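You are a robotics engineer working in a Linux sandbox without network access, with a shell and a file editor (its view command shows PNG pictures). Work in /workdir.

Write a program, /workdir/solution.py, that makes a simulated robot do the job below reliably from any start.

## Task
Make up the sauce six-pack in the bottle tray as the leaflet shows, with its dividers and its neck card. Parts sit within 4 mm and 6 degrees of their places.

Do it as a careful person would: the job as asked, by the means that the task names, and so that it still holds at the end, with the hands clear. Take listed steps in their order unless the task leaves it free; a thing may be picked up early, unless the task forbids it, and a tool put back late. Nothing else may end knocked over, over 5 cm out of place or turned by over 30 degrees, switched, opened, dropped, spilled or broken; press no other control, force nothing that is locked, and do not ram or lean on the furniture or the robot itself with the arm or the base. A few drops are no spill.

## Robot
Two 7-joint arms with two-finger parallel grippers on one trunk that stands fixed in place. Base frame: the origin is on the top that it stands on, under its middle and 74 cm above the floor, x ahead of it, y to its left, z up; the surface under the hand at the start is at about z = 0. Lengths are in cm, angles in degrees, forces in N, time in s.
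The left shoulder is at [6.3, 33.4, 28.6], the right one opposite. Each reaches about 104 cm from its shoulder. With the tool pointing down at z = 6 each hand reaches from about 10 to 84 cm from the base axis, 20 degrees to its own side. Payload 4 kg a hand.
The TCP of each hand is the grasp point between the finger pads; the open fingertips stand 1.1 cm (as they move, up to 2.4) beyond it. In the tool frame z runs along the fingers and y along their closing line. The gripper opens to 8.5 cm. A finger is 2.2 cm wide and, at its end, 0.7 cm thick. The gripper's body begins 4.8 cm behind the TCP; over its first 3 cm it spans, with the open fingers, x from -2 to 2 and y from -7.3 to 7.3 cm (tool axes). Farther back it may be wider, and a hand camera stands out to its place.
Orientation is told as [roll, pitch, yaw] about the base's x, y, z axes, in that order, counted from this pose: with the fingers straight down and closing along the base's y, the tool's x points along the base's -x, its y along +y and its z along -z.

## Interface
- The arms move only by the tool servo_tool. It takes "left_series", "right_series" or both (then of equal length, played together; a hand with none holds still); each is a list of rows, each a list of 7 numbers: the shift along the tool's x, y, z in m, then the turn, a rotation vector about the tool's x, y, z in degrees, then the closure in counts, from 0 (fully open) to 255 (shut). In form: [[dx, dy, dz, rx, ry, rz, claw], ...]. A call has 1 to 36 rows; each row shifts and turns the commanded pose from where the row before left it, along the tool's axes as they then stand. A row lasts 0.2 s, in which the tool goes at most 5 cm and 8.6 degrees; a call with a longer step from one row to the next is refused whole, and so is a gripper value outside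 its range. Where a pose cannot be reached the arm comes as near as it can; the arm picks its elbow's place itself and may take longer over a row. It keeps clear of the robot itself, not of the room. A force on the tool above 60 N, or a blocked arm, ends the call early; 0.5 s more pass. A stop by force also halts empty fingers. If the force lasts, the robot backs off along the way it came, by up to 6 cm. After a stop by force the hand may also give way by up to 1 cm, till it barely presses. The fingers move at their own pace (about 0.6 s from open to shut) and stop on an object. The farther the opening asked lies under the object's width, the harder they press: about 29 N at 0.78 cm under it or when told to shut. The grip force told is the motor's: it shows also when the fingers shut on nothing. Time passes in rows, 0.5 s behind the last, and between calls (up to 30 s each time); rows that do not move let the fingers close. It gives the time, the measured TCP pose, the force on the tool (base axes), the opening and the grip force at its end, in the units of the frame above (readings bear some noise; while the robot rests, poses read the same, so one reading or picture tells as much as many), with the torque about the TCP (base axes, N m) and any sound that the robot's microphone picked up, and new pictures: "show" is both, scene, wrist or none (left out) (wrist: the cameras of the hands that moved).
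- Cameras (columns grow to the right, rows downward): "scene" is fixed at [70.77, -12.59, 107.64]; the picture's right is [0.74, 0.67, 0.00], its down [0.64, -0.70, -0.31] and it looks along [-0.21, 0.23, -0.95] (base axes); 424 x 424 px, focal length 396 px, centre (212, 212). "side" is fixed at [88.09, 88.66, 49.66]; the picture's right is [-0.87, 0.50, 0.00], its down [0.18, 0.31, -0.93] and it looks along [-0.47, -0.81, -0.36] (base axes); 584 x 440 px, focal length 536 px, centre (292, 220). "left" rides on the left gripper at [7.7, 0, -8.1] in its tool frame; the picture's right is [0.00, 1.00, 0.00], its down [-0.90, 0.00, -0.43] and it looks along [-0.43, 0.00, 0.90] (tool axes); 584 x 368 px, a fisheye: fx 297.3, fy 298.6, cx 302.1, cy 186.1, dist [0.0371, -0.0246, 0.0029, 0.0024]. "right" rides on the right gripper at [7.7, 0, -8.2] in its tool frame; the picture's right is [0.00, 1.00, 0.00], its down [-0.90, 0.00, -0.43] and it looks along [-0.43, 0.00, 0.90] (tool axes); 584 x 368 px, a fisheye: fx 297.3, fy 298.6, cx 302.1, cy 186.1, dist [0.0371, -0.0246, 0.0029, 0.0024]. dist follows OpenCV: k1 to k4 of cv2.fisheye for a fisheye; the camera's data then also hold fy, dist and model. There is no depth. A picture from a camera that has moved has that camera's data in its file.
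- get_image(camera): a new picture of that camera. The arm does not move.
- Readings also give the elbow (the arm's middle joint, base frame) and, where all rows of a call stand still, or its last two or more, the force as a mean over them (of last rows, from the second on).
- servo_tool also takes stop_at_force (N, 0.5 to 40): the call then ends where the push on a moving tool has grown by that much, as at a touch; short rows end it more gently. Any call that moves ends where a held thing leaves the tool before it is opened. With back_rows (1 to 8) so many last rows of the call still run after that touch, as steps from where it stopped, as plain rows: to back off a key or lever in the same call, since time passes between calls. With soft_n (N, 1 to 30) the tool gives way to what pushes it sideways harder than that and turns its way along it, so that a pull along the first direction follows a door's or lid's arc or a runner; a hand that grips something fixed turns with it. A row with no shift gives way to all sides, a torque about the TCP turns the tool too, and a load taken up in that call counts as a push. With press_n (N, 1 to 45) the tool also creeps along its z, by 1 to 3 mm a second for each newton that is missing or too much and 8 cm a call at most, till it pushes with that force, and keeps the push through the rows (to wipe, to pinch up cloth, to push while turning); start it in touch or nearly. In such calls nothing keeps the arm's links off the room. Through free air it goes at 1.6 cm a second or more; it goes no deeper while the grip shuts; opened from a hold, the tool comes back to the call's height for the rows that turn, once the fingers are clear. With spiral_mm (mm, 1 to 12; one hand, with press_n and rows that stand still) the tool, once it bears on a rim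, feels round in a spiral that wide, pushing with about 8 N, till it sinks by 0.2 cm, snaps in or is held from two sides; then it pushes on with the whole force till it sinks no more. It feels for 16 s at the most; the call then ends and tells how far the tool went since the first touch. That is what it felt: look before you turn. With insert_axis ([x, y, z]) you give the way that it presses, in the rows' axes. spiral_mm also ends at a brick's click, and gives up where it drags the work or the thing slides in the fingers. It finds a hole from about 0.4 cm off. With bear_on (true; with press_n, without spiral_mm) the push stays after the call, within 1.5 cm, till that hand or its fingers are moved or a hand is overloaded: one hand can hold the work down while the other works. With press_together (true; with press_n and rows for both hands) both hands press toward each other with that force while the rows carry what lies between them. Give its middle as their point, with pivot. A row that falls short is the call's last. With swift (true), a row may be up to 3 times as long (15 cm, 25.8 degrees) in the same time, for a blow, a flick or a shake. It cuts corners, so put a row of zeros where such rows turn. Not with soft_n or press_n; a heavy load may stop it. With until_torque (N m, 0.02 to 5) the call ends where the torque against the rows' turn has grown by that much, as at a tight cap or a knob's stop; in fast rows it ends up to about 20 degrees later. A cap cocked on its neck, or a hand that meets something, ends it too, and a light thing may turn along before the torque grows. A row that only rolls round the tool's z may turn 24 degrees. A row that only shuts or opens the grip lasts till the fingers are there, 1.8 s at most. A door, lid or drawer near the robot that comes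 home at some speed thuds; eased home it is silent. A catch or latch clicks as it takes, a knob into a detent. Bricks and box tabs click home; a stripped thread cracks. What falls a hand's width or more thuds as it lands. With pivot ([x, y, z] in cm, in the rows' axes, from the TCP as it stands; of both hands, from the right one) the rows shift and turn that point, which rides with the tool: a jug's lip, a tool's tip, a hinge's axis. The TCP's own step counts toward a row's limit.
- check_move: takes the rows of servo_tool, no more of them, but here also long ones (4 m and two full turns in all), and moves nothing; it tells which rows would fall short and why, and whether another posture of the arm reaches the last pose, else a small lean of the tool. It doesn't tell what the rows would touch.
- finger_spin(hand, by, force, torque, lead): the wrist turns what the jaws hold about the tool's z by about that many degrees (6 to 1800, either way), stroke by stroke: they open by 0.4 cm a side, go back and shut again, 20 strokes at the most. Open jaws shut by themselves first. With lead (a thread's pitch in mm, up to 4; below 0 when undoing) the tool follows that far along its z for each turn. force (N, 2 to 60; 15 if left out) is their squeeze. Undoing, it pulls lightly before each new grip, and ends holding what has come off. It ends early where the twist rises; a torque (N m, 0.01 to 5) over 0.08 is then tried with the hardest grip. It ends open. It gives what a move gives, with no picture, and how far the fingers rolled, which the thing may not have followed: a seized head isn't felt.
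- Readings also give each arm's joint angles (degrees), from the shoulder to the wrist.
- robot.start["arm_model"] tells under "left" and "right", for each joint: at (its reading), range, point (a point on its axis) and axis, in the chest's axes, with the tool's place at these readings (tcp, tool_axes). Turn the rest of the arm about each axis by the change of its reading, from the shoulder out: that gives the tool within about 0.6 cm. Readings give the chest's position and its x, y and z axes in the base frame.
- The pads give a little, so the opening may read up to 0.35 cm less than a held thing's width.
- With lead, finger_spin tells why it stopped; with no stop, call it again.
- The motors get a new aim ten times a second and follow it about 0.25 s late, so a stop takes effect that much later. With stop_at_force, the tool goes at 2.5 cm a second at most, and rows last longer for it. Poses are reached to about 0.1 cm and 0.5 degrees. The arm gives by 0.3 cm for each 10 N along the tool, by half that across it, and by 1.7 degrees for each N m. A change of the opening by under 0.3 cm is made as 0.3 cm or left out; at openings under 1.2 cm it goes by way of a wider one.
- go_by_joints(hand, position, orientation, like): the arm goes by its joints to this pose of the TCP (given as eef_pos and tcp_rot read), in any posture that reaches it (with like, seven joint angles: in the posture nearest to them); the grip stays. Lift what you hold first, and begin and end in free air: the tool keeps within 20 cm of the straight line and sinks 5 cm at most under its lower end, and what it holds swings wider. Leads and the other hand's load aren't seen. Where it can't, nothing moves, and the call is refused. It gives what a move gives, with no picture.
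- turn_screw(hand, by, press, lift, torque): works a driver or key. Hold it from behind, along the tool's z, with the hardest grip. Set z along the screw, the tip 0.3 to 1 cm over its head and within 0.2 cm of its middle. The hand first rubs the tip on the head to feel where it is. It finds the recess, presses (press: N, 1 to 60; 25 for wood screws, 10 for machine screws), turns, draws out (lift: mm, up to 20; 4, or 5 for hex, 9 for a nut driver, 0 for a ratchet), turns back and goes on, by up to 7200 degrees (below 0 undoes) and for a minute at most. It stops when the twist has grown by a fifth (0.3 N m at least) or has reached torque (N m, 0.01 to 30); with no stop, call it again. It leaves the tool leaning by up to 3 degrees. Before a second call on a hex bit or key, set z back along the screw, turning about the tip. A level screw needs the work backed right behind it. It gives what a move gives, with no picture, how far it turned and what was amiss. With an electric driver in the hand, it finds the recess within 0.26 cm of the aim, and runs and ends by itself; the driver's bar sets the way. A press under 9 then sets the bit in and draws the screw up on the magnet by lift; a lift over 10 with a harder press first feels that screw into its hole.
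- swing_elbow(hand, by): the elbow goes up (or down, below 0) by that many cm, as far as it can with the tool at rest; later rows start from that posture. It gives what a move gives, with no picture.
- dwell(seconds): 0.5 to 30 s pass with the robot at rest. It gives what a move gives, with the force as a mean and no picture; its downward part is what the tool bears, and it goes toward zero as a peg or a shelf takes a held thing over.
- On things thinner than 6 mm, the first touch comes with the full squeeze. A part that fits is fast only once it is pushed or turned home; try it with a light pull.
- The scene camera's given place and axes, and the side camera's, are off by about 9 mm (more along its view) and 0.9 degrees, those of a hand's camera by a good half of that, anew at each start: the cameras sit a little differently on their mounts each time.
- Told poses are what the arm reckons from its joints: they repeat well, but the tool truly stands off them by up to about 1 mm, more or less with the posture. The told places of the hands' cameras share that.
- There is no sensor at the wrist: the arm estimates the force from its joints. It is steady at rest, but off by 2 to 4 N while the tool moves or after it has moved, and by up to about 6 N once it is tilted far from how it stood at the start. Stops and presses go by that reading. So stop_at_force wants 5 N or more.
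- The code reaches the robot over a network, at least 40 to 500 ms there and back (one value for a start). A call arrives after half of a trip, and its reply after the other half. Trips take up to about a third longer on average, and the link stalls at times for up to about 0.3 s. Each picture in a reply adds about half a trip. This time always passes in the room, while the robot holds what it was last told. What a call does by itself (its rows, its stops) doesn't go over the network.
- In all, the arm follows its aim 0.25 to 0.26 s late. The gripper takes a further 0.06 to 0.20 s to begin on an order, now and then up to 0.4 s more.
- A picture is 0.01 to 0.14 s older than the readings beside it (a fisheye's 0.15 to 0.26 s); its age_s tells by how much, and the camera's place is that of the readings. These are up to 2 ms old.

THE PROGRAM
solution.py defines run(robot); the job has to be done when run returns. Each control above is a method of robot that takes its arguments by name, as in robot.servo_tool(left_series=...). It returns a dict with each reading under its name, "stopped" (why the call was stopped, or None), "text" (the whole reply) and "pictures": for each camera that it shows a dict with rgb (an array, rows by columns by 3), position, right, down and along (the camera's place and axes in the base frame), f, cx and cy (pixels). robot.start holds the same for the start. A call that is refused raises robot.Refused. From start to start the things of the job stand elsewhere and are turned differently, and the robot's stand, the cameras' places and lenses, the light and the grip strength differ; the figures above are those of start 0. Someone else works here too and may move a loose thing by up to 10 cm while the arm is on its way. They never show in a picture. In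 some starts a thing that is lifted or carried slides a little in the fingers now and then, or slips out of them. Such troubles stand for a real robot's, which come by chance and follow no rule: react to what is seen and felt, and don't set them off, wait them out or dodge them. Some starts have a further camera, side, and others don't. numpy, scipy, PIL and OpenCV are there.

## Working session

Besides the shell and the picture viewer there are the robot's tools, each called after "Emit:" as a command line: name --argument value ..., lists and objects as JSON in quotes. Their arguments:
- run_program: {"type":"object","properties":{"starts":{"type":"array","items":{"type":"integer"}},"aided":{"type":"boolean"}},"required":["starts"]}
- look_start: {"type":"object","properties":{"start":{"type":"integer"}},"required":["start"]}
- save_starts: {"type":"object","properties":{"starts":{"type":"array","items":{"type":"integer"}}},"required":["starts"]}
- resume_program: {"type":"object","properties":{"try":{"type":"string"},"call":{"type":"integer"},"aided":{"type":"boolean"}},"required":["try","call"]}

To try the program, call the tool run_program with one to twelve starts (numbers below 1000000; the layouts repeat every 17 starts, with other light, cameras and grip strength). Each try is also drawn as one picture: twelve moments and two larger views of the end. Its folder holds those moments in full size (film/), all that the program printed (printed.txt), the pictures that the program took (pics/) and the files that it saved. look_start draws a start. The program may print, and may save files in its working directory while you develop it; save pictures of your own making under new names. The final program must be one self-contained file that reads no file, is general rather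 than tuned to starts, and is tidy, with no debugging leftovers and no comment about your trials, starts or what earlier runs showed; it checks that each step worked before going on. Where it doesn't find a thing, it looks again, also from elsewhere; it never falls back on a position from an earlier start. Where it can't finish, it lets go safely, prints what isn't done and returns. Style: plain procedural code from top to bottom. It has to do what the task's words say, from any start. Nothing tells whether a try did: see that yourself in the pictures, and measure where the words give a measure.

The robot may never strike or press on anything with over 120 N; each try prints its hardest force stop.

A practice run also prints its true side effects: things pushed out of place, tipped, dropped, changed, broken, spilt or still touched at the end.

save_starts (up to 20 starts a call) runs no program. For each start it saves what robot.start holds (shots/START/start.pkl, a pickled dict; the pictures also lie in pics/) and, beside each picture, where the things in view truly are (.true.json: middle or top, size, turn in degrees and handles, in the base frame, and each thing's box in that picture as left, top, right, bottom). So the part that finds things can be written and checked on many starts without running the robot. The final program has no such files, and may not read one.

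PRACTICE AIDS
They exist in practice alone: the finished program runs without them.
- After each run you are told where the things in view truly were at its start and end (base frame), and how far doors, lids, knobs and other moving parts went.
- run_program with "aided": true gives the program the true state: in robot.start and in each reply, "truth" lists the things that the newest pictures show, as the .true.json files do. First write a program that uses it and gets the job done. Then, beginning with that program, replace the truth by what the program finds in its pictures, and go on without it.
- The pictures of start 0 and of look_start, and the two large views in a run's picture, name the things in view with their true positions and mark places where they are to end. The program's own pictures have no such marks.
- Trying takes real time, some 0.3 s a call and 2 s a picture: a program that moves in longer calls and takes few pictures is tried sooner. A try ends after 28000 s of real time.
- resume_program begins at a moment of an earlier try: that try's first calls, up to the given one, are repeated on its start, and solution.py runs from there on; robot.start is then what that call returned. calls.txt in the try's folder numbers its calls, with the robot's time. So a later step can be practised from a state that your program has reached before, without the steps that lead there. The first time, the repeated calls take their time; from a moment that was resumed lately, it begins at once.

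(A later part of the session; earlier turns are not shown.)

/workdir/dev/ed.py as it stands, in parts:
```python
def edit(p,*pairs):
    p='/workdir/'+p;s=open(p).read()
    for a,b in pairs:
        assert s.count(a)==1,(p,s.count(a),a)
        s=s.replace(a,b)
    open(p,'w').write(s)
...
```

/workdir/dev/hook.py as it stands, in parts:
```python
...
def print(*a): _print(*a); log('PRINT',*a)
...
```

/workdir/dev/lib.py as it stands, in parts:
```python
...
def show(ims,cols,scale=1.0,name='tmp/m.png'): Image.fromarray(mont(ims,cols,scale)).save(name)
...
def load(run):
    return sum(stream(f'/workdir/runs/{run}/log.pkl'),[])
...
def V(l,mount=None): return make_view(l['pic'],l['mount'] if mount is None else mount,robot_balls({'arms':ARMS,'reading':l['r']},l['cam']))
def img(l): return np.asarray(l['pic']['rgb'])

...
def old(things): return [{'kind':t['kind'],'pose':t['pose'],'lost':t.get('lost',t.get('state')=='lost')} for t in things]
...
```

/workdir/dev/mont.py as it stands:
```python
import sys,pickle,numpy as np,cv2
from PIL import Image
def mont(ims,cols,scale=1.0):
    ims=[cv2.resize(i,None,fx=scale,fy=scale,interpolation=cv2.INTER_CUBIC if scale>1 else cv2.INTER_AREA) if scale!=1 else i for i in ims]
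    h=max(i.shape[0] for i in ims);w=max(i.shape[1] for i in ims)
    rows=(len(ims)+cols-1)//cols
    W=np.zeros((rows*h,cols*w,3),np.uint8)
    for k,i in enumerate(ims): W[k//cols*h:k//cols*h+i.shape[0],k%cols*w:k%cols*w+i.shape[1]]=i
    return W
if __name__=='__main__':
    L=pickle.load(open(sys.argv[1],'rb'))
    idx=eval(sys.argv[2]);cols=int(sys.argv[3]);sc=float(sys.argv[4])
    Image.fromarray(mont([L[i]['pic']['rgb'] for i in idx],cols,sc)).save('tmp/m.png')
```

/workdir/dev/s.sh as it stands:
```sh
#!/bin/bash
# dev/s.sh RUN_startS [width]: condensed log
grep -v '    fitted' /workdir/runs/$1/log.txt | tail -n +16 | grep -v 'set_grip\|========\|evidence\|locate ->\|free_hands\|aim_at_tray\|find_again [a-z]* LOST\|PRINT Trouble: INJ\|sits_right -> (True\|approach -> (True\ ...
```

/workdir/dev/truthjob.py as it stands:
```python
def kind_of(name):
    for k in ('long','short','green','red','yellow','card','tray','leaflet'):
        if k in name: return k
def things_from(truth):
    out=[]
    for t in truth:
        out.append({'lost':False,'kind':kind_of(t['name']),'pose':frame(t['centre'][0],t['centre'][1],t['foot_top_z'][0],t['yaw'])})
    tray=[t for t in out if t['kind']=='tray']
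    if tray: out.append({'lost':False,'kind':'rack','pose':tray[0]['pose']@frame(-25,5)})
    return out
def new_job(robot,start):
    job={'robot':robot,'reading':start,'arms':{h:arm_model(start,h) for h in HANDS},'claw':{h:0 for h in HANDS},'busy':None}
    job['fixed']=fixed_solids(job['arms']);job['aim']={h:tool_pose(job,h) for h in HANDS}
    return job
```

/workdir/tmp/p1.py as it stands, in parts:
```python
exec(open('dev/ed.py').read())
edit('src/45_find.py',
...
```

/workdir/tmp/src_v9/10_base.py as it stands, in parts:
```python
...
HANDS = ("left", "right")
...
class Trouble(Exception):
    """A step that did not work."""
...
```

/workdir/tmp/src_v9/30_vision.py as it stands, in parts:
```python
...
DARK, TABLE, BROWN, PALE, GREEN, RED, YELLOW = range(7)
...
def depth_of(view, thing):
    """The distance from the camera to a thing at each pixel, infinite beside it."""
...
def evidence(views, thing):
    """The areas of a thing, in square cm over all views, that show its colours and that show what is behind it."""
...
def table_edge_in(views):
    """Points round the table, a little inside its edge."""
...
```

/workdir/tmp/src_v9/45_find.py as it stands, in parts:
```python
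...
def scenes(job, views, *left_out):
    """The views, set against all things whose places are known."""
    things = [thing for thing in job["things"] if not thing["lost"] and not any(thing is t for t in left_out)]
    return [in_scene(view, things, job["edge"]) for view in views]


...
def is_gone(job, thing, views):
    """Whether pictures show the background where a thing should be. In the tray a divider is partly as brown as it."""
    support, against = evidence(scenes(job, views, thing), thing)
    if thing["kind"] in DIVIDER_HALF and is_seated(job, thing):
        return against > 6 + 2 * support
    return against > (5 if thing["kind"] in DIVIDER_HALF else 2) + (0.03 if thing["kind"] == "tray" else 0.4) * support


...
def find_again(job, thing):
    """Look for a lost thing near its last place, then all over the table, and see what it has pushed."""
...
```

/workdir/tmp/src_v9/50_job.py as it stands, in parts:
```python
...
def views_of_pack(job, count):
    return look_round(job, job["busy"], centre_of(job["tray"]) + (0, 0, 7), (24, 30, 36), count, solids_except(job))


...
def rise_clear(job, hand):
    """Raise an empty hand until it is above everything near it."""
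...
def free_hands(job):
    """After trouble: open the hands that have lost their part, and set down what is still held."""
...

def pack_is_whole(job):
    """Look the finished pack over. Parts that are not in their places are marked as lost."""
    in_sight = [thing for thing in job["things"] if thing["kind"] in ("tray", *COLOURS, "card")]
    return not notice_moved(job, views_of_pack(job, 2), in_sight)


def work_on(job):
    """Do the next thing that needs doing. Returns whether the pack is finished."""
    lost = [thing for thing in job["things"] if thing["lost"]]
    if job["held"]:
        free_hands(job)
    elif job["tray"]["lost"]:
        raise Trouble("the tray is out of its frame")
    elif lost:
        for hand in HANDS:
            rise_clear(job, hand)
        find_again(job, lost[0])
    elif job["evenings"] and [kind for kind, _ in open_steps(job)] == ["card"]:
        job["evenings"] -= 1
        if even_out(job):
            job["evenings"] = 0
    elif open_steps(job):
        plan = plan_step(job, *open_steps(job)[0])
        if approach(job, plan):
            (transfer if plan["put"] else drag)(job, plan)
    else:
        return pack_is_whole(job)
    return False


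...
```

Emit:
run_program --starts '[620,621,622,623,624,625,626,627,628,629,630,631]' --aided true

```text
start 620: the program ran to its end; ended at 572 s after 334 calls; force stops 0; side effects: none; picture: runs/030_start620/film.png
truly, at the start (base frame, cm): long divider middle [31.0, -40.0, 3.5], turned 90.0 degrees; short divider middle [39.0, -40.0, 3.5], turned 90.0 degrees; short divider middle [35.0, -40.0, 3.5], turned 90.0 degrees; red sauce bottle middle [56.3, -18.7, 6.5], turned 3.0 degrees; red sauce bottle middle [45.5, 13.7, 6.5], turned 108.0 degrees; green sauce bottle middle [26.6, 24.0, 6.5], turned 4.0 degrees; green sauce bottle middle [36.4, 9.6, 6.5], turned -162.0 degrees; yellow sauce bottle middle [50.9, -3.3, 6.5], turned -47.0 degrees; yellow sauce bottle middle [48.4, 30.6, 6.5], turned -54.0 degrees; neck card middle [49.2, -47.6, 3.2], turned -107.0 degrees; bottle tray middle [40.0, -15.0, 2.6], turned 90.0 degrees; six-pack leaflet middle [20.1, -3.8, 13.3], turned 91.0 degrees
truly, at the end (base frame, cm): long divider middle [40.1, -15.0, 3.2], turned 90.0 degrees; short divider middle [40.1, -12.4, 3.2], turned 180.0 degrees; short divider middle [40.0, -17.7, 3.2], turned 0.0 degrees; red sauce bottle middle [37.5, -9.6, 6.7], turned 8.0 degrees; red sauce bottle middle [42.6, -20.2, 6.7], turned 110.0 degrees; green sauce bottle middle [42.8, -14.9, 6.7], turned -3.0 degrees; green sauce bottle middle [37.5, -14.9, 6.7], turned 162.0 degrees; yellow sauce bottle middle [37.3, -20.3, 6.7], turned -22.0 degrees; yellow sauce bottle middle [42.7, -9.6, 6.7], turned -78.0 degrees; neck card middle [49.5, -30.4, 3.7], turned -103.0 degrees
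Trouble: INJECT 74.
Trouble: INJECT 122.
Trouble: INJECT 219.
Trouble: INJECT 315.
Trouble: the tray is out of its frame.
Trouble: the tray is out of its frame.
Trouble: the tray is out of its frame.
Not in place: tray, neck card.
t 571.6 calls 334 cpu 71 MB 254

start 621: the program ran to its end; ended at 847 s after 426 calls; force stops 0; side effects: none; picture: runs/030_start621/film.png
truly, at the start (base frame, cm): long divider middle [55.9, 43.1, 3.5], turned -135.0 degrees; short divider middle [50.2, 48.8, 3.5], turned -135.0 degrees; short divider middle [53.0, 46.0, 3.5], turned -135.0 degrees; red sauce bottle middle [3.9, 21.4, 6.5], turned -69.0 degrees; red sauce bottle middle [43.3, 29.2, 6.5], turned -117.0 degrees; green sauce bottle middle [27.5, 18.2, 6.5], turned 56.0 degrees; green sauce bottle middle [17.4, 18.9, 6.5], turned -143.0 degrees; yellow sauce bottle middle [13.4, 0.2, 6.5], turned 88.0 degrees; yellow sauce bottle middle [3.7, 9.3, 6.5], turned 40.0 degrees; neck card middle [22.8, 44.5, 3.2], turned -118.0 degrees; six-pack leaflet middle [49.0, 7.8, 13.3], turned -136.0 degrees; bottle tray middle [31.8, 31.8, 2.6], turned -135.0 degrees
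truly, at the end (base frame, cm): long divider middle [31.8, 31.9, 3.2], turned -135.0 degrees; short divider middle [29.8, 30.0, 3.2], turned 135.0 degrees; short divider middle [33.7, 33.7, 3.2], turned 135.0 degrees; red sauce bottle middle [29.9, 26.2, 6.7], turned -60.0 degrees; red sauce bottle middle [33.7, 37.5, 6.7], turned -99.0 degrees; green sauce bottle middle [30.0, 33.7, 6.7], turned 66.0 degrees; green sauce bottle middle [33.6, 30.0, 6.7], turned -128.0 degrees; yellow sauce bottle middle [26.1, 30.0, 6.7], turned -169.0 degrees; yellow sauce bottle middle [37.5, 33.8, 6.7], turned 76.0 degrees; neck card middle [31.8, 31.9, 12.6], turned -135.0 degrees
Trouble: INJECT 57.
Trouble: INJECT 151.
Trouble: the short divider is not in the hand.
Trouble: INJECT 232.
Trouble: INJECT 387.
The six-pack is made up.
t 846.6 calls 426 cpu 123 MB 257

start 622: the program ran to its end; ended at 1258 s after 634 calls; force stops 0; side effects: none; picture: runs/030_start622/film.png
truly, at the start (base frame, cm): long divider middle [29.0, 50.0, 3.5], turned -90.0 degrees; short divider middle [21.0, 50.0, 3.5], turned -90.0 degrees; short divider middle [25.0, 50.0, 3.5], turned -90.0 degrees; red sauce bottle middle [4.7, 14.9, 6.5], turned 84.0 degrees; red sauce bottle middle [24.3, -9.4, 6.5], turned 41.0 degrees; green sauce bottle middle [8.7, 3.1, 6.5], turned 164.0 degrees; green sauce bottle middle [26.3, 7.2, 6.5], turned 10.0 degrees; yellow sauce bottle middle [33.1, 31.3, 6.5], turned -19.0 degrees; yellow sauce bottle middle [45.0, 0.8, 6.5], turned -14.0 degrees; neck card middle [7.8, 47.2, 3.2], turned 175.0 degrees; six-pack leaflet middle [49.4, 35.9, 13.3], turned -87.0 degrees; bottle tray middle [20.0, 25.0, 2.6], turned -90.0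 degrees
truly, at the end (base frame, cm): long divider middle [20.0, 25.2, 3.2], turned 90.0 degrees; short divider middle [20.0, 27.8, 3.2], turned -180.0 degrees; short divider middle [20.0, 22.6, 3.2], turned 180.0 degrees; red sauce bottle middle [17.4, 30.4, 6.7], turned 52.0 degrees; red sauce bottle middle [22.7, 19.8, 6.7], turned 39.0 degrees; green sauce bottle middle [17.3, 25.1, 6.7], turned 136.0 degrees; green sauce bottle middle [22.5, 25.0, 6.7], turned 145.0 degrees; yellow sauce bottle middle [22.5, 30.4, 6.7], turned -10.0 degrees; yellow sauce bottle middle [17.4, 19.7, 6.7], turned 52.0 degrees; neck card middle [20.0, 25.1, 12.5], turned 90.0 degrees
Trouble: INJECT 55.
Trouble: INJECT 129.
Trouble: the short divider does not go down into its place.
Trouble: INJECT 280.
Trouble: the right arm did not arrive (stopped (right hand): the held thing left the tool; the commanded pose is now the measured one).
Trouble: the green bottle is not in the hand.
Trouble: the right arm did not arrive (stopped (right hand): the held thing left the tool; the commanded pose is now the measured one).
Trouble: the red bottle is not in the hand.
Trouble: INJECT 526.
Trouble: INJECT 556.
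Trouble: INJECT 593.
The six-pack is made up.
t 1257.9 calls 634 cpu 186 MB 258

start 623: the program ran to its end; ended at 1109 s after 519 calls; force stops 0; side effects: none; picture: runs/030_start623/film.png
truly, at the start (base frame, cm): long divider middle [14.9, 13.4, 3.5], turned 45.0 degrees; short divider middle [20.5, 7.8, 3.5], turned 45.0 degrees; short divider middle [17.7, 10.6, 3.5], turned 45.0 degrees; red sauce bottle middle [51.7, 30.9, 6.5], turned 114.0 degrees; red sauce bottle middle [55.8, 42.4, 6.5], turned -168.0 degrees; green sauce bottle middle [63.6, 57.8, 6.5], turned 117.0 degrees; green sauce bottle middle [44.0, 15.4, 6.5], turned -177.0 degrees; yellow sauce bottle middle [39.3, 44.3, 6.5], turned 11.0 degrees; yellow sauce bottle middle [69.6, 31.2, 6.5], turned 105.0 degrees; neck card middle [37.3, 2.5, 3.2], turned 143.0 degrees; six-pack leaflet middle [26.3, 53.3, 13.3], turned 44.0 degrees; bottle tray middle [38.9, 24.7, 2.6], turned 45.0 degrees
truly, at the end (base frame, cm): long divider middle [38.9, 24.7, 3.2], turned 44.0 degrees; short divider middle [37.0, 22.9, 3.2], turned 134.0 degrees; short divider middle [40.8, 26.6, 3.2], turned 134.0 degrees; red sauce bottle middle [37.2, 19.1, 6.7], turned 42.0 degrees; red sauce bottle middle [40.8, 30.3, 6.7], turned 171.0 degrees; green sauce bottle middle [40.9, 22.9, 6.7], turned 71.0 degrees; green sauce bottle middle [37.0, 26.6, 6.7], turned -96.0 degrees; yellow sauce bottle middle [33.5, 22.9, 6.7], turned -29.0 degrees; yellow sauce bottle middle [44.7, 26.6, 6.7], turned 98.0 degrees; neck card middle [39.0, 24.7, 12.5], turned -135.0 degrees
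Trouble: INJECT 60.
Trouble: the long divider is not in the hand.
Trouble: the long divider is not in the hand.
Trouble: INJECT 252.
Trouble: INJECT 339.
Trouble: INJECT 479.
The six-pack is made up.
t 1108.5 calls 519 cpu 152 MB 255

start 624: the program ran to its end; ended at 706 s after 373 calls; force stops 0; side effects: none; picture: runs/030_start624/film.png
truly, at the start (base frame, cm): long divider middle [29.0, 50.0, 3.5], turned -90.0 degrees; short divider middle [21.0, 50.0, 3.5], turned -90.0 degrees; short divider middle [25.0, 50.0, 3.5], turned -90.0 degrees; red sauce bottle middle [22.0, -15.3, 6.5], turned -149.0 degrees; red sauce bottle middle [12.8, 4.2, 6.5], turned 54.0 degrees; green sauce bottle middle [41.8, -14.2, 6.5], turned -142.0 degrees; green sauce bottle middle [7.5, 13.3, 6.5], turned 108.0 degrees; yellow sauce bottle middle [2.6, -20.7, 6.5], turned -178.0 degrees; yellow sauce bottle middle [28.5, -6.2, 6.5], turned 97.0 degrees; neck card middle [9.0, 62.4, 3.2], turned 61.0 degrees; six-pack leaflet middle [51.5, 24.5, 13.3], turned -106.0 degrees; bottle tray middle [20.0, 25.0, 2.6], turned -90.0 degrees
truly, at the end (base frame, cm): long divider middle [19.9, 25.0, 3.2], turned 90.0 degrees; short divider middle [19.9, 27.6, 3.2], turned 180.0 degrees; short divider middle [19.8, 22.4, 3.2], turned -180.0 degrees; red sauce bottle middle [22.7, 19.6, 6.7], turned -145.0 degrees; red sauce bottle middle [17.4, 30.3, 6.7], turned 30.0 degrees; green sauce bottle middle [22.6, 24.9, 6.7], turned 164.0 degrees; green sauce bottle middle [17.3, 24.9, 6.7], turned 105.0 degrees; yellow sauce bottle middle [22.7, 30.1, 6.7], turned 20.0 degrees; yellow sauce bottle middle [17.4, 19.6, 6.7], turned 158.0 degrees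; neck card middle [20.0, 24.9, 12.5], turned -90.0 degrees
Trouble: the short divider is not in the hand.
Trouble: the short divider is not in the hand.
Trouble: INJECT 223.
Trouble: the yellow bottle is not in the hand.
The six-pack is made up.
t 706.3 calls 373 cpu 80 MB 256

start 625: the program ran to its end; ended at 792 s after 396 calls; force stops 0; side effects: none; picture: runs/030_start625/film.png
truly, at the start (base frame, cm): long divider middle [7.8, -14.9, 3.5], turned 45.0 degrees; short divider middle [13.4, -20.5, 3.5], turned 45.0 degrees; short divider middle [10.6, -17.7, 3.5], turned 45.0 degrees; red sauce bottle middle [44.6, 9.4, 6.5], turned -114.0 degrees; red sauce bottle middle [60.6, 8.0, 6.5], turned 27.0 degrees; green sauce bottle middle [53.7, 2.2, 6.5], turned -159.0 degrees; green sauce bottle middle [40.4, -16.3, 6.5], turned -85.0 degrees; yellow sauce bottle middle [51.1, -11.1, 6.5], turned 1.0 degrees; yellow sauce bottle middle [61.9, 21.4, 6.5], turned -145.0 degrees; neck card middle [27.0, -32.5, 3.2], turned -130.0 degrees; six-pack leaflet middle [19.5, 19.5, 13.3], turned 45.0 degrees; bottle tray middle [31.8, -3.5, 2.6], turned 45.0 degrees
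truly, at the end (base frame, cm): long divider middle [31.7, -3.5, 3.2], turned 45.0 degrees; short divider middle [29.9, -5.3, 3.2], turned -45.0 degrees; short divider middle [33.5, -1.6, 3.2], turned 135.0 degrees; red sauce bottle middle [33.7, 2.1, 6.7], turned -93.0 degrees; red sauce bottle middle [30.1, -9.1, 6.7], turned 48.0 degrees; green sauce bottle middle [33.6, -5.4, 6.7], turned -179.0 degrees; green sauce bottle middle [30.0, -1.7, 6.7], turned -68.0 degrees; yellow sauce bottle middle [26.2, -5.3, 6.7], turned 51.0 degrees; yellow sauce bottle middle [37.4, -1.6, 6.7], turned 176.0 degrees; neck card middle [31.8, -3.4, 12.5], turned -135.0 degrees
Trouble: INJECT 79.
Trouble: the left arm did not arrive (stopped (left hand): the held thing left the tool; the commanded pose is now the measured one).
Trouble: INJECT 169.
Trouble: the left arm did not arrive (stopped (left hand): the held thing left the tool; the commanded pose is now the measured one).
The six-pack is made up.
t 792.0 calls 396 cpu 83 MB 255

start 626: the program ran to its end; ended at 604 s after 288 calls; force stops 0; side effects: none; picture: runs/030_start626/film.png
truly, at the start (base frame, cm): long divider middle [11.0, 0.0, 3.5], turned 90.0 degrees; short divider middle [19.0, 0.0, 3.5], turned 90.0 degrees; short divider middle [15.0, 0.0, 3.5], turned 90.0 degrees; red sauce bottle middle [18.6, 41.1, 6.5], turned -23.0 degrees; red sauce bottle middle [9.8, 20.6, 6.5], turned -121.0 degrees; green sauce bottle middle [-5.2, 56.7, 6.5], turned 102.0 degrees; green sauce bottle middle [34.7, 27.3, 6.5], turned -62.0 degrees; yellow sauce bottle middle [5.0, 53.8, 6.5], turned 81.0 degrees; yellow sauce bottle middle [16.0, 67.7, 6.5], turned -120.0 degrees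; neck card middle [30.4, 2.8, 3.2], turned -14.0 degrees; bottle tray middle [20.0, 25.0, 2.6], turned 90.0 degrees
truly, at the end (base frame, cm): long divider middle [20.1, 25.0, 3.2], turned 90.0 degrees; short divider middle [20.1, 22.3, 3.2], turned -180.0 degrees; short divider middle [20.1, 27.7, 3.2], turned 0.0 degrees; red sauce bottle middle [22.6, 19.7, 6.7], turned -19.0 degrees; red sauce bottle middle [17.3, 30.3, 6.7], turned -124.0 degrees; green sauce bottle middle [22.6, 25.0, 6.7], turned 40.0 degrees; green sauce bottle middle [17.4, 25.0, 6.7], turned -36.0 degrees; yellow sauce bottle middle [22.5, 30.2, 6.7], turned 82.0 degrees; yellow sauce bottle middle [17.3, 19.6, 6.7], turned 142.0 degrees; neck card middle [20.0, 25.0, 12.5], turned 90.0 degrees
Trouble: INJECT 100.
The six-pack is made up.
t 603.5 calls 288 cpu 46 MB 254

start 627: the program ran to its end; ended at 1231 s after 525 calls; force stops 0; side effects: none; picture: runs/030_start627/film.png
truly, at the start (base frame, cm): long divider middle [29.0, 50.0, 3.5], turned -90.0 degrees; short divider middle [21.0, 50.0, 3.5], turned -90.0 degrees; short divider middle [25.0, 50.0, 3.5], turned -90.0 degrees; red sauce bottle middle [17.3, -1.0, 6.5], turned 74.0 degrees; red sauce bottle middle [20.3, 8.8, 6.5], turned -90.0 degrees; green sauce bottle middle [27.3, 7.3, 6.5], turned 88.0 degrees; green sauce bottle middle [8.8, 14.3, 6.5], turned 78.0 degrees; yellow sauce bottle middle [35.1, 0.0, 6.5], turned -32.0 degrees; yellow sauce bottle middle [20.4, -9.9, 6.5], turned 20.0 degrees; neck card middle [8.7, 47.9, 3.2], turned 96.0 degrees; six-pack leaflet middle [46.9, 32.8, 13.3], turned -94.0 degrees; bottle tray middle [20.0, 25.0, 2.6], turned -90.0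 degrees
truly, at the end (base frame, cm): long divider middle [20.1, 24.9, 3.2], turned 90.0 degrees; short divider middle [20.0, 27.5, 3.2], turned 0.0 degrees; short divider middle [20.0, 22.3, 3.2], turned 0.0 degrees; red sauce bottle middle [22.6, 19.7, 6.7], turned -169.0 degrees; red sauce bottle middle [17.5, 30.3, 6.7], turned -96.0 degrees; green sauce bottle middle [22.7, 25.0, 6.7], turned 91.0 degrees; green sauce bottle middle [17.3, 25.0, 6.7], turned 75.0 degrees; yellow sauce bottle middle [17.4, 19.6, 6.7], turned 25.0 degrees; yellow sauce bottle middle [22.7, 30.3, 6.7], turned -5.0 degrees; neck card middle [20.0, 25.0, 12.5], turned -90.0 degrees
Trouble: INJECT 76.
Trouble: INJECT 140.
Trouble: INJECT 370.
The six-pack is made up.
t 1230.5 calls 525 cpu 186 MB 255

start 628: the program ran to its end; ended at 590 s after 267 calls; force stops 0; side effects: none; picture: runs/030_start628/film.png
truly, at the start (base frame, cm): long divider middle [29.0, 50.0, 3.5], turned -90.0 degrees; short divider middle [21.0, 50.0, 3.5], turned -90.0 degrees; short divider middle [25.0, 50.0, 3.5], turned -90.0 degrees; red sauce bottle middle [34.5, 2.0, 6.5], turned -74.0 degrees; red sauce bottle middle [16.3, 7.9, 6.5], turned -44.0 degrees; green sauce bottle middle [21.3, -14.9, 6.5], turned 36.0 degrees; green sauce bottle middle [27.0, 2.0, 6.5], turned 104.0 degrees; yellow sauce bottle middle [31.6, 20.7, 6.5], turned -118.0 degrees; yellow sauce bottle middle [22.0, -6.3, 6.5], turned -95.0 degrees; neck card middle [9.6, 49.7, 3.2], turned -77.0 degrees; six-pack leaflet middle [49.1, 30.9, 13.3], turned -84.0 degrees; bottle tray middle [20.0, 25.0, 2.6], turned -90.0 degrees
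truly, at the end (base frame, cm): long divider middle [20.1, 24.9, 3.2], turned 90.0 degrees; short divider middle [20.1, 27.5, 3.2], turned -180.0 degrees; short divider middle [20.1, 22.3, 3.2], turned -180.0 degrees; red sauce bottle middle [17.3, 30.3, 6.7], turned -72.0 degrees; red sauce bottle middle [22.7, 19.8, 6.7], turned -45.0 degrees; green sauce bottle middle [22.8, 25.0, 6.7], turned 130.0 degrees; green sauce bottle middle [17.4, 24.9, 6.7], turned 64.0 degrees; yellow sauce bottle middle [17.4, 19.6, 6.7], turned -118.0 degrees; yellow sauce bottle middle [22.7, 30.3, 6.7], turned -6.0 degrees; neck card middle [20.1, 25.0, 12.5], turned 90.0 degrees
The six-pack is made up.
t 589.7 calls 267 cpu 45 MB 255

start 629: the program ran to its end; ended at 978 s after 465 calls; force stops 0; side effects: none; picture: runs/030_start629/film.png
truly, at the start (base frame, cm): long divider middle [31.0, -20.0, 3.5], turned 90.0 degrees; short divider middle [39.0, -20.0, 3.5], turned 90.0 degrees; short divider middle [35.0, -20.0, 3.5], turned 90.0 degrees; red sauce bottle middle [41.4, 20.9, 6.5], turned -20.0 degrees; red sauce bottle middle [58.2, 26.0, 6.5], turned -12.0 degrees; green sauce bottle middle [26.8, 43.4, 6.5], turned -167.0 degrees; green sauce bottle middle [33.3, 29.6, 6.5], turned 26.0 degrees; yellow sauce bottle middle [56.0, -2.1, 6.5], turned 148.0 degrees; yellow sauce bottle middle [48.3, 37.5, 6.5], turned -34.0 degrees; neck card middle [52.5, -20.0, 3.2], turned -161.0 degrees; bottle tray middle [40.0, 5.0, 2.6], turned 90.0 degrees; six-pack leaflet middle [18.2, 1.0, 13.3], turned 92.0 degrees
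truly, at the end (base frame, cm): long divider middle [40.1, 5.0, 3.2], turned 90.0 degrees; short divider middle [40.1, 2.3, 3.2], turned -180.0 degrees; short divider middle [40.1, 7.7, 3.2], turned 180.0 degrees; red sauce bottle middle [42.8, -0.3, 6.7], turned -139.0 degrees; red sauce bottle middle [37.4, 10.4, 6.7], turned -11.0 degrees; green sauce bottle middle [42.6, 4.9, 6.7], turned 132.0 degrees; green sauce bottle middle [37.3, 5.1, 6.7], turned -36.0 degrees; yellow sauce bottle middle [37.4, -0.4, 6.7], turned 126.0 degrees; yellow sauce bottle middle [42.8, 10.3, 6.7], turned -64.0 degrees; neck card middle [40.1, 5.0, 12.5], turned -90.0 degrees
Trouble: INJECT 53.
Trouble: INJECT 103.
Trouble: INJECT 154.
Trouble: INJECT 218.
Trouble: the left arm did not arrive (stopped (left hand): the held thing left the tool; the commanded pose is now the measured one).
Trouble: the yellow bottle is not in the hand.
Trouble: INJECT 385.
The six-pack is made up.
t 977.8 calls 465 cpu 125 MB 255

start 630: the program ran to its end; ended at 731 s after 381 calls; force stops 0; side effects: none; picture: runs/030_start630/film.png
truly, at the start (base frame, cm): long divider middle [21.9, -0.7, 3.5], turned 45.0 degrees; short divider middle [27.6, -6.4, 3.5], turned 45.0 degrees; short divider middle [24.7, -3.5, 3.5], turned 45.0 degrees; red sauce bottle middle [63.6, 48.1, 6.5], turned -82.0 degrees; red sauce bottle middle [52.7, 1.5, 6.5], turned -107.0 degrees; green sauce bottle middle [53.1, 29.5, 6.5], turned 155.0 degrees; green sauce bottle middle [62.0, 18.8, 6.5], turned -171.0 degrees; yellow sauce bottle middle [69.4, 9.1, 6.5], turned -23.0 degrees; yellow sauce bottle middle [71.3, 21.3, 6.5], turned -3.0 degrees; neck card middle [34.5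, -15.8, 3.2], turned 132.0 degrees; six-pack leaflet middle [23.0, 24.2, 13.3], turned 41.0 degrees; bottle tray middle [46.0, 10.6, 2.6], turned 45.0 degrees
truly, at the end (base frame, cm): long divider middle [46.0, 10.5, 3.2], turned 45.0 degrees; short divider middle [48.0, 12.3, 3.2], turned -45.0 degrees; short divider middle [44.2, 8.5, 3.2], turned -45.0 degrees; red sauce bottle middle [44.0, 5.0, 6.7], turned -96.0 degrees; red sauce bottle middle [47.9, 16.3, 6.7], turned 101.0 degrees; green sauce bottle middle [44.0, 12.4, 6.7], turned 121.0 degrees; green sauce bottle middle [47.8, 8.7, 6.7], turned -170.0 degrees; yellow sauce bottle middle [51.5, 12.5, 6.7], turned -34.0 degrees; yellow sauce bottle middle [40.3, 8.7, 6.7], turned -89.0 degrees; neck card middle [46.0, 10.5, 12.5], turned -135.0 degrees
Trouble: INJECT 53.
Trouble: INJECT 122.
Trouble: INJECT 155.
Trouble: INJECT 198.
Trouble: INJECT 341.
The six-pack is made up.
t 731.3 calls 381 cpu 89 MB 254

start 631: the program ran to its end; ended at 1215 s after 595 calls; force stops 0; side effects: none; picture: runs/030_start631/film.png
truly, at the start (base frame, cm): long divider middle [29.0, 50.0, 3.5], turned -90.0 degrees; short divider middle [21.0, 50.0, 3.5], turned -90.0 degrees; short divider middle [25.0, 50.0, 3.5], turned -90.0 degrees; red sauce bottle middle [10.3, 20.7, 6.5], turned -161.0 degrees; red sauce bottle middle [11.2, 13.1, 6.5], turned -94.0 degrees; green sauce bottle middle [4.2, -16.7, 6.5], turned -152.0 degrees; green sauce bottle middle [25.0, -6.8, 6.5], turned 123.0 degrees; yellow sauce bottle middle [35.9, 27.1, 6.5], turned 62.0 degrees; yellow sauce bottle middle [29.4, 9.4, 6.5], turned 43.0 degrees; neck card middle [6.9, 48.5, 3.2], turned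 -99.0 degrees; six-pack leaflet middle [51.2, 20.9, 13.3], turned -92.0 degrees; bottle tray middle [20.0, 25.0, 2.6], turned -90.0 degrees
truly, at the end (base frame, cm): long divider middle [20.0, 25.0, 3.2], turned 90.0 degrees; short divider middle [20.0, 22.3, 3.2], turned 0.0 degrees; short divider middle [20.1, 27.6, 3.2], turned 0.0 degrees; red sauce bottle middle [17.3, 30.4, 6.7], turned -178.0 degrees; red sauce bottle middle [22.7, 19.8, 6.7], turned -114.0 degrees; green sauce bottle middle [22.5, 25.0, 6.7], turned 113.0 degrees; green sauce bottle middle [17.4, 25.0, 6.7], turned 127.0 degrees; yellow sauce bottle middle [22.7, 30.5, 6.7], turned -126.0 degrees; yellow sauce bottle middle [17.3, 19.7, 6.7], turned 54.0 degrees; neck card middle [19.9, 25.0, 12.6], turned 90.0 degrees
Trouble: INJECT 57.
Trouble: INJECT 173.
Trouble: INJECT 412.
Trouble: INJECT 555.
The six-pack is made up.
t 1215.1 calls 595 cpu 180 MB 255
```

```bash
cd /workdir; dev/s.sh 030_start620 200 | tail -16; python tmp/i.py '030_start620:[-5,-4,-3,-2,-1]' 2>&1 | tail -3; cat tmp/i.py
```

```text
[c255] plan_step -> right cost 1.1 grip 2.6,5.0 lean 0 to [ 37.39 -20.35 0.3 ] lean 0
[c264] take -> 2.55 (0.0s)
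[c270] lower -> (True, array([-0.03, 0.03, -0.04, 0.1 , -0.1 , 0.09]), [0.6, -0.3, -0.4]) (0.0s)
[c273] plan_step -> left cost 2.4 grip 2.6,5.0 lean 0 to [42.69 -9.75 0.3 ] lean 0
[c285] take -> 2.55 (0.0s)
[c289] lower -> (True, array([ 0.01, 0.01, -0.01, -0.1 , -0.1 , -0.07]), [-2.5, -0.6, -0.3]) (0.0s)
[c298] stray_bottle -> ('red', array([ 42.69, -20.35]), array([-0.11, 0.01]), 0.11, 'true', [[0.08, 0.02], [0.08, 0.02], [0.08, 0.02], [-0.12, 0.02], [-0.12, -0.08], [-0.02, 0.02]]) (0.6s)
[c298] plan_step -> right cost 2.7 grip 0.3,3.0 lean 0 to [ 40.04 -15.05 9.3 ] lean 0
[c310] take -> 0.29 (0.0s)
[c312] INJECT card 0.68 [ 49.02 -29.9 21.57]
[c330] GONE [102, 103, 104, 105, 106, 107] tray at [ 40.04 -15.05 2.6 ] lean 0 err [-0.06 -0.05 0. ] tilt 0 (322.5177001953125, 15.982803344726562)
[c330] find_again -> card at [ 49.44 -30.32 3.2 ] lean 0 err [-0.06 0.08 -0.5 ] tilt 4 (3.4s)
[c330] PRINT Trouble: the tray is out of its frame.
[c330] PRINT Trouble: the tray is out of its frame.
[c330] PRINT Trouble: the tray is out of its frame.
[c334] PRINT Not in place: tray, neck card.
exec(open('dev/lib.py').read())
ims=[]
for spec in sys.argv[1:]:
    run,calls=spec.split(':');L=load(run);calls=eval(calls)
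    for c in calls:
        l=min(L,key=lambda l:abs(l['call']-c));im=cv2.resize(img(l),(584,368)) if l['cam'] not in HANDS else img(l).copy()
        cv2.putText(im,f"{run[-3:]} c{l['call']} {l['cam']} {l['tag']}",(4,16),0,.55,(255,0,255),2);ims.append(im)
show(ims,3)
```

```bash
cd /workdir && cat > tmp/q7.py <<'EOF'
exec(open('dev/lib.py').read())
L=load('030_start620');edge=table_edge_in([V(x) for x in L[:11]]);l=L[107]
job={'things':old(l['things']),'edge':edge}
for k in ('tray','rack'): job[k]=[t for t in job['things'] if t['kind']==k][0]
ims=[]
for n in range(102,108):
    v=scenes(job,[V(L[n])],job['tray'])[0];print(n,L[n]['cam'],evidence([v],job['tray']))
    plain,strange=v['clues'];d=depth_of(v,job['tray']);front=d<v['depth'];size=np.where(front,d,0)/v['focal'][0]
    inner=cv2.distanceTransform(front.astype(np.uint8),cv2.DIST_L2,3)*size>.35
    bad=inner&~np.isin(plain,(DARK,BROWN,RED));im=img(L[n]).copy();im[bad]=(255,0,255);print(np.bincount(plain[bad],minlength=7))
    ims.append(cv2.resize(im,(584,368)))
show(ims,3)
EOF
python tmp/q7.py
```

```text
102 right (60.57103729248047, 0.0)
[0 0 0 0 0 0 0]
103 right (77.10261535644531, 0.0)
[0 0 0 0 0 0 0]
104 right (58.15871047973633, 0.0)
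[0 0 0 0 0 0 0]
105 right (23.919483184814453, 0.0)
[0 0 0 0 0 0 0]
106 scene (60.12694549560547, 0.5027474164962769)
[0 0 0 6 0 0 1]
107 side (42.6389274597168, 15.480055809020996)
[  0   0   0 681   0   0   0]
```

View /workdir/tmp/m.png

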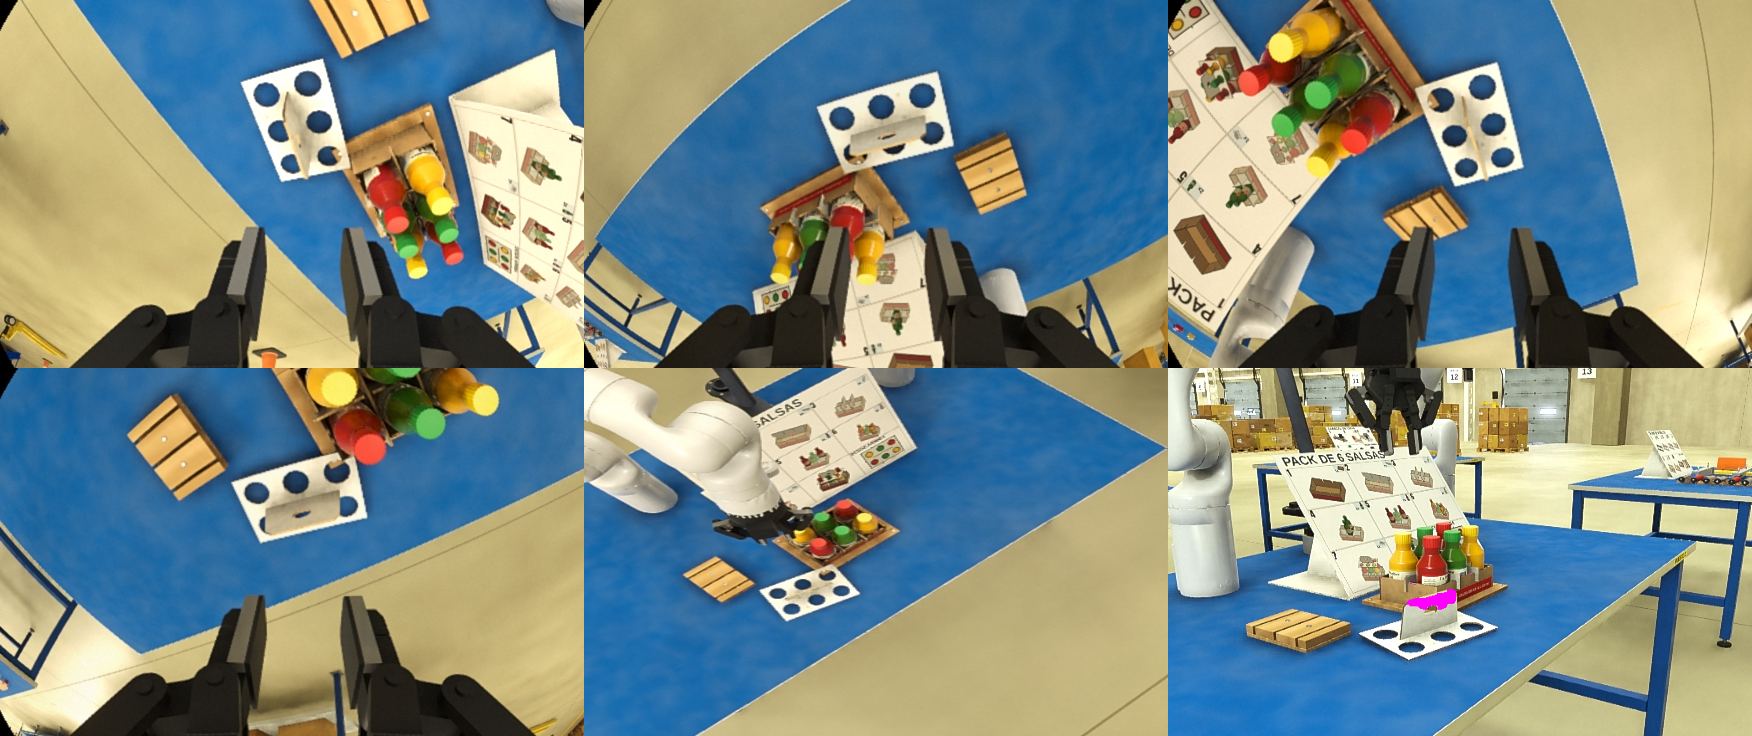

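```bash
cd /workdir && python - <<'EOF'
exec(open('dev/ed.py').read())
edit('src/50_job.py',
('''    lost = [thing for thing in job["things"] if thing["lost"]]
    if job["held"]:
        free_hands(job)
    elif job["tray"]["lost"]:
        raise Trouble("the tray is out of its frame")
    elif lost:
        for hand in HANDS:
            rise_clear(job, hand)
        find_again(job, lost[0])
''','''    lost = [thing for thing in job["things"] if thing["lost"] and thing is not job["tray"]]
    if job["held"]:
        free_hands(job)
    elif lost or job["tray"]["lost"]:
        for hand in HANDS:
            rise_clear(job, hand)
        if lost:
            find_again(job, lost[0])
        else:
            check_tray(job)
'''),
('''def pack_is_whole(job):''','''def check_tray(job):
    """Look again at a tray that seemed gone, as a fallen part may have hidden it."""
    job["tray"]["lost"] = is_gone(job, job["tray"], views_of_pack(job, 3))
    if job["tray"]["lost"]:
        raise Trouble("the tray is out of its frame")


def pack_is_whole(job):'''))
EOF
dev/s.sh 030_start627 150 | grep -v "lower -> (True\|take -> " | sed -n 3,60p
```

```text
[c73] INJECT short 0.34 [28.95 40.63 13.43]
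[c91] find_again -> short at [25.72 40.87 1.33] lean 82 err [ 0.02 -0.23 0.13] tilt 83 (11.0s)
[c91] plan_step -> left cost 14.8 grip 5.8,7.2 lean 90 to [50. 0. 13.] lean 45 HANDOVER
[c102] REFUSED go_by_joints it found no way there; nothing moved
[c127] plan_step -> right cost 4.9 grip 0.3,2.6 lean 20 to [20.01 27.61 0.3 ] lean 0
[c137] INJECT short 0 [21.1 47.43 13.64]
[c161] find_again -> short at [17.77 49.59 1.54] lean 118 err [-0.13 -0.11 0.14] tilt 116 (10.7s)
[c161] plan_step -> DRAG left [ 0.04 16. 0. ] short at [17.77 49.59 1.54] lean 118 err [-0.13 -0.11 0.14] tilt 116 (1.0s)
[c168] stopped servo_tool stopped in row 9 (left hand): the force on the tool changed by as much as was asked
[c171] drag -> short LOST at [17.81 65.59 0.15] lean 90 err [ 0.21 12.19 -1.25] tilt 113 (0.0s)
[c183] find_again -> short at [17.5 53.4 1.49] lean 113 err [-0.1 -0. 0.09] tilt 113 (9.8s)
[c183] plan_step -> DRAG left [1.21 9.93 0. ] short at [17.5 53.4 1.49] lean 113 err [-0.1 -0. 0.09] tilt 113 (1.4s)
[c192] drag -> short LOST at [18.7 63.33 0.15] lean 90 err [ 1.3 9.53 -1.15] tilt 114 (0.0s)
[c204] find_again -> short at [17.35 53.8 1.35] lean 114 err [-0.05 0. 0.05] tilt 114 (9.9s)
[c204] plan_step -> DRAG left [1.84 9.83 0. ] short at [17.35 53.8 1.35] lean 114 err [-0.05 0. 0.05] tilt 114 (1.2s)
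[c213] drag -> short LOST at [19.19 63.63 0.15] lean 90 err [ 1.89 9.63 -1.15] tilt 113 (0.0s)
[c225] find_again -> short at [17.24 54.01 1.37] lean 113 err [-0.06 0.01 0.07] tilt 113 (10.5s)
[c225] plan_step -> DRAG left [2.32 9.73 0. ] short at [17.24 54.01 1.37] lean 113 err [-0.06 0.01 0.07] tilt 113 (1.7s)
[c234] drag -> short LOST at [19.56 63.74 0.15] lean 90 err [ 2.36 9.64 -1.05] tilt 112 (0.0s)
[c246] find_again -> short at [17.14 54.11 1.34] lean 112 err [-0.06 0.01 0.14] tilt 112 (9.7s)
[c246] plan_step -> DRAG left [-1.05 15.97 0. ] short at [17.14 54.11 1.34] lean 112 err [-0.06 0.01 0.14] tilt 112 (3.6s)
[c253] stopped servo_tool stopped in row 9 (left hand): the force on the tool changed by as much as was asked
[c256] drag -> short LOST at [16.09 70.07 0.15] lean 90 err [-3.01 2.17 -0.05] tilt 90 (0.0s)
[c268] find_again -> short at [19.09 67.81 0.15] lean 90 err [-0.01 -0.09 -0.05] tilt 90 (8.9s)
[c268] plan_step -> left cost 11.5 grip 5.8,7.2 lean 90 to [50. 0. 13.] lean 45 HANDOVER
[c307] plan_step -> right cost 1.1 grip 2.6,5.0 lean 10 to [17.37 24.96 0.3 ] lean 0
[c323] plan_step -> right cost 0.5 grip 2.6,5.0 lean 0 to [22.67 24.96 0.3 ] lean 0
[c339] plan_step -> right cost 2.4 grip 2.6,5.0 lean 20 to [17.36 30.26 0.3 ] lean 0
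[c357] plan_step -> right cost 0.6 grip 2.6,5.0 lean 0 to [22.67 19.66 0.3 ] lean 0
[c367] INJECT red 0.8 [21.91 15.93 21.08]
[c385] find_again -> red at [26.32 -5.73 2.3 ] lean 90 err [ 0.02 -0.03 -0. ] tilt 90 (6.0s)
[c385] TEST DRAG left [-4.43 4.05 0. ] red at [26.32 -5.73 2.3 ] lean 90 err [ 0.02 -0.03 -0. ] tilt 90
[c399] stopped servo_tool stopped in row 9 (left hand): the force on the tool changed by as much as was asked
[c401] drag -> red LOST at [21.94 -1.7 2.3 ] lean 90 err [-0.36 0.1 -0. ] tilt 90 (0.0s)
[c413] find_again -> red at [22.37 -1.91 2.3 ] lean 90 err [ 0.07 -0.11 -0. ] tilt 90 (5.6s)
[c413] plan_step -> left cost 15.6 grip 4.6,5.4 lean 55 to [ 45. -15. 0.] lean 0
[c434] plan_step -> left cost 1.7 grip 2.6,5.0 lean 10 to [22.67 19.66 0.3 ] lean 0
[c452] plan_step -> right cost 2.4 grip 2.6,5.0 lean 0 to [17.37 19.66 0.3 ] lean 0
[c472] plan_step -> right cost 1.6 grip 2.6,5.0 lean 0 to [22.66 30.26 0.3 ] lean 0
[c497] stray_bottle -> ('red', array([22.67, 19.66]), array([-0.13, 0.05]), 0.14, 'true', [[-0.07, 0.02], [0.03, 0.02], [0.14, 0.02], [-0.17, 0.02], [
[c497] plan_step -> left cost 5.2 grip 0.3,3.0 lean 20 to [20.02 24.96 9.3 ] lean 0
[c521] pack_is_whole -> True (0.5s)
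[c525] PRINT The six-pack is made up.
```

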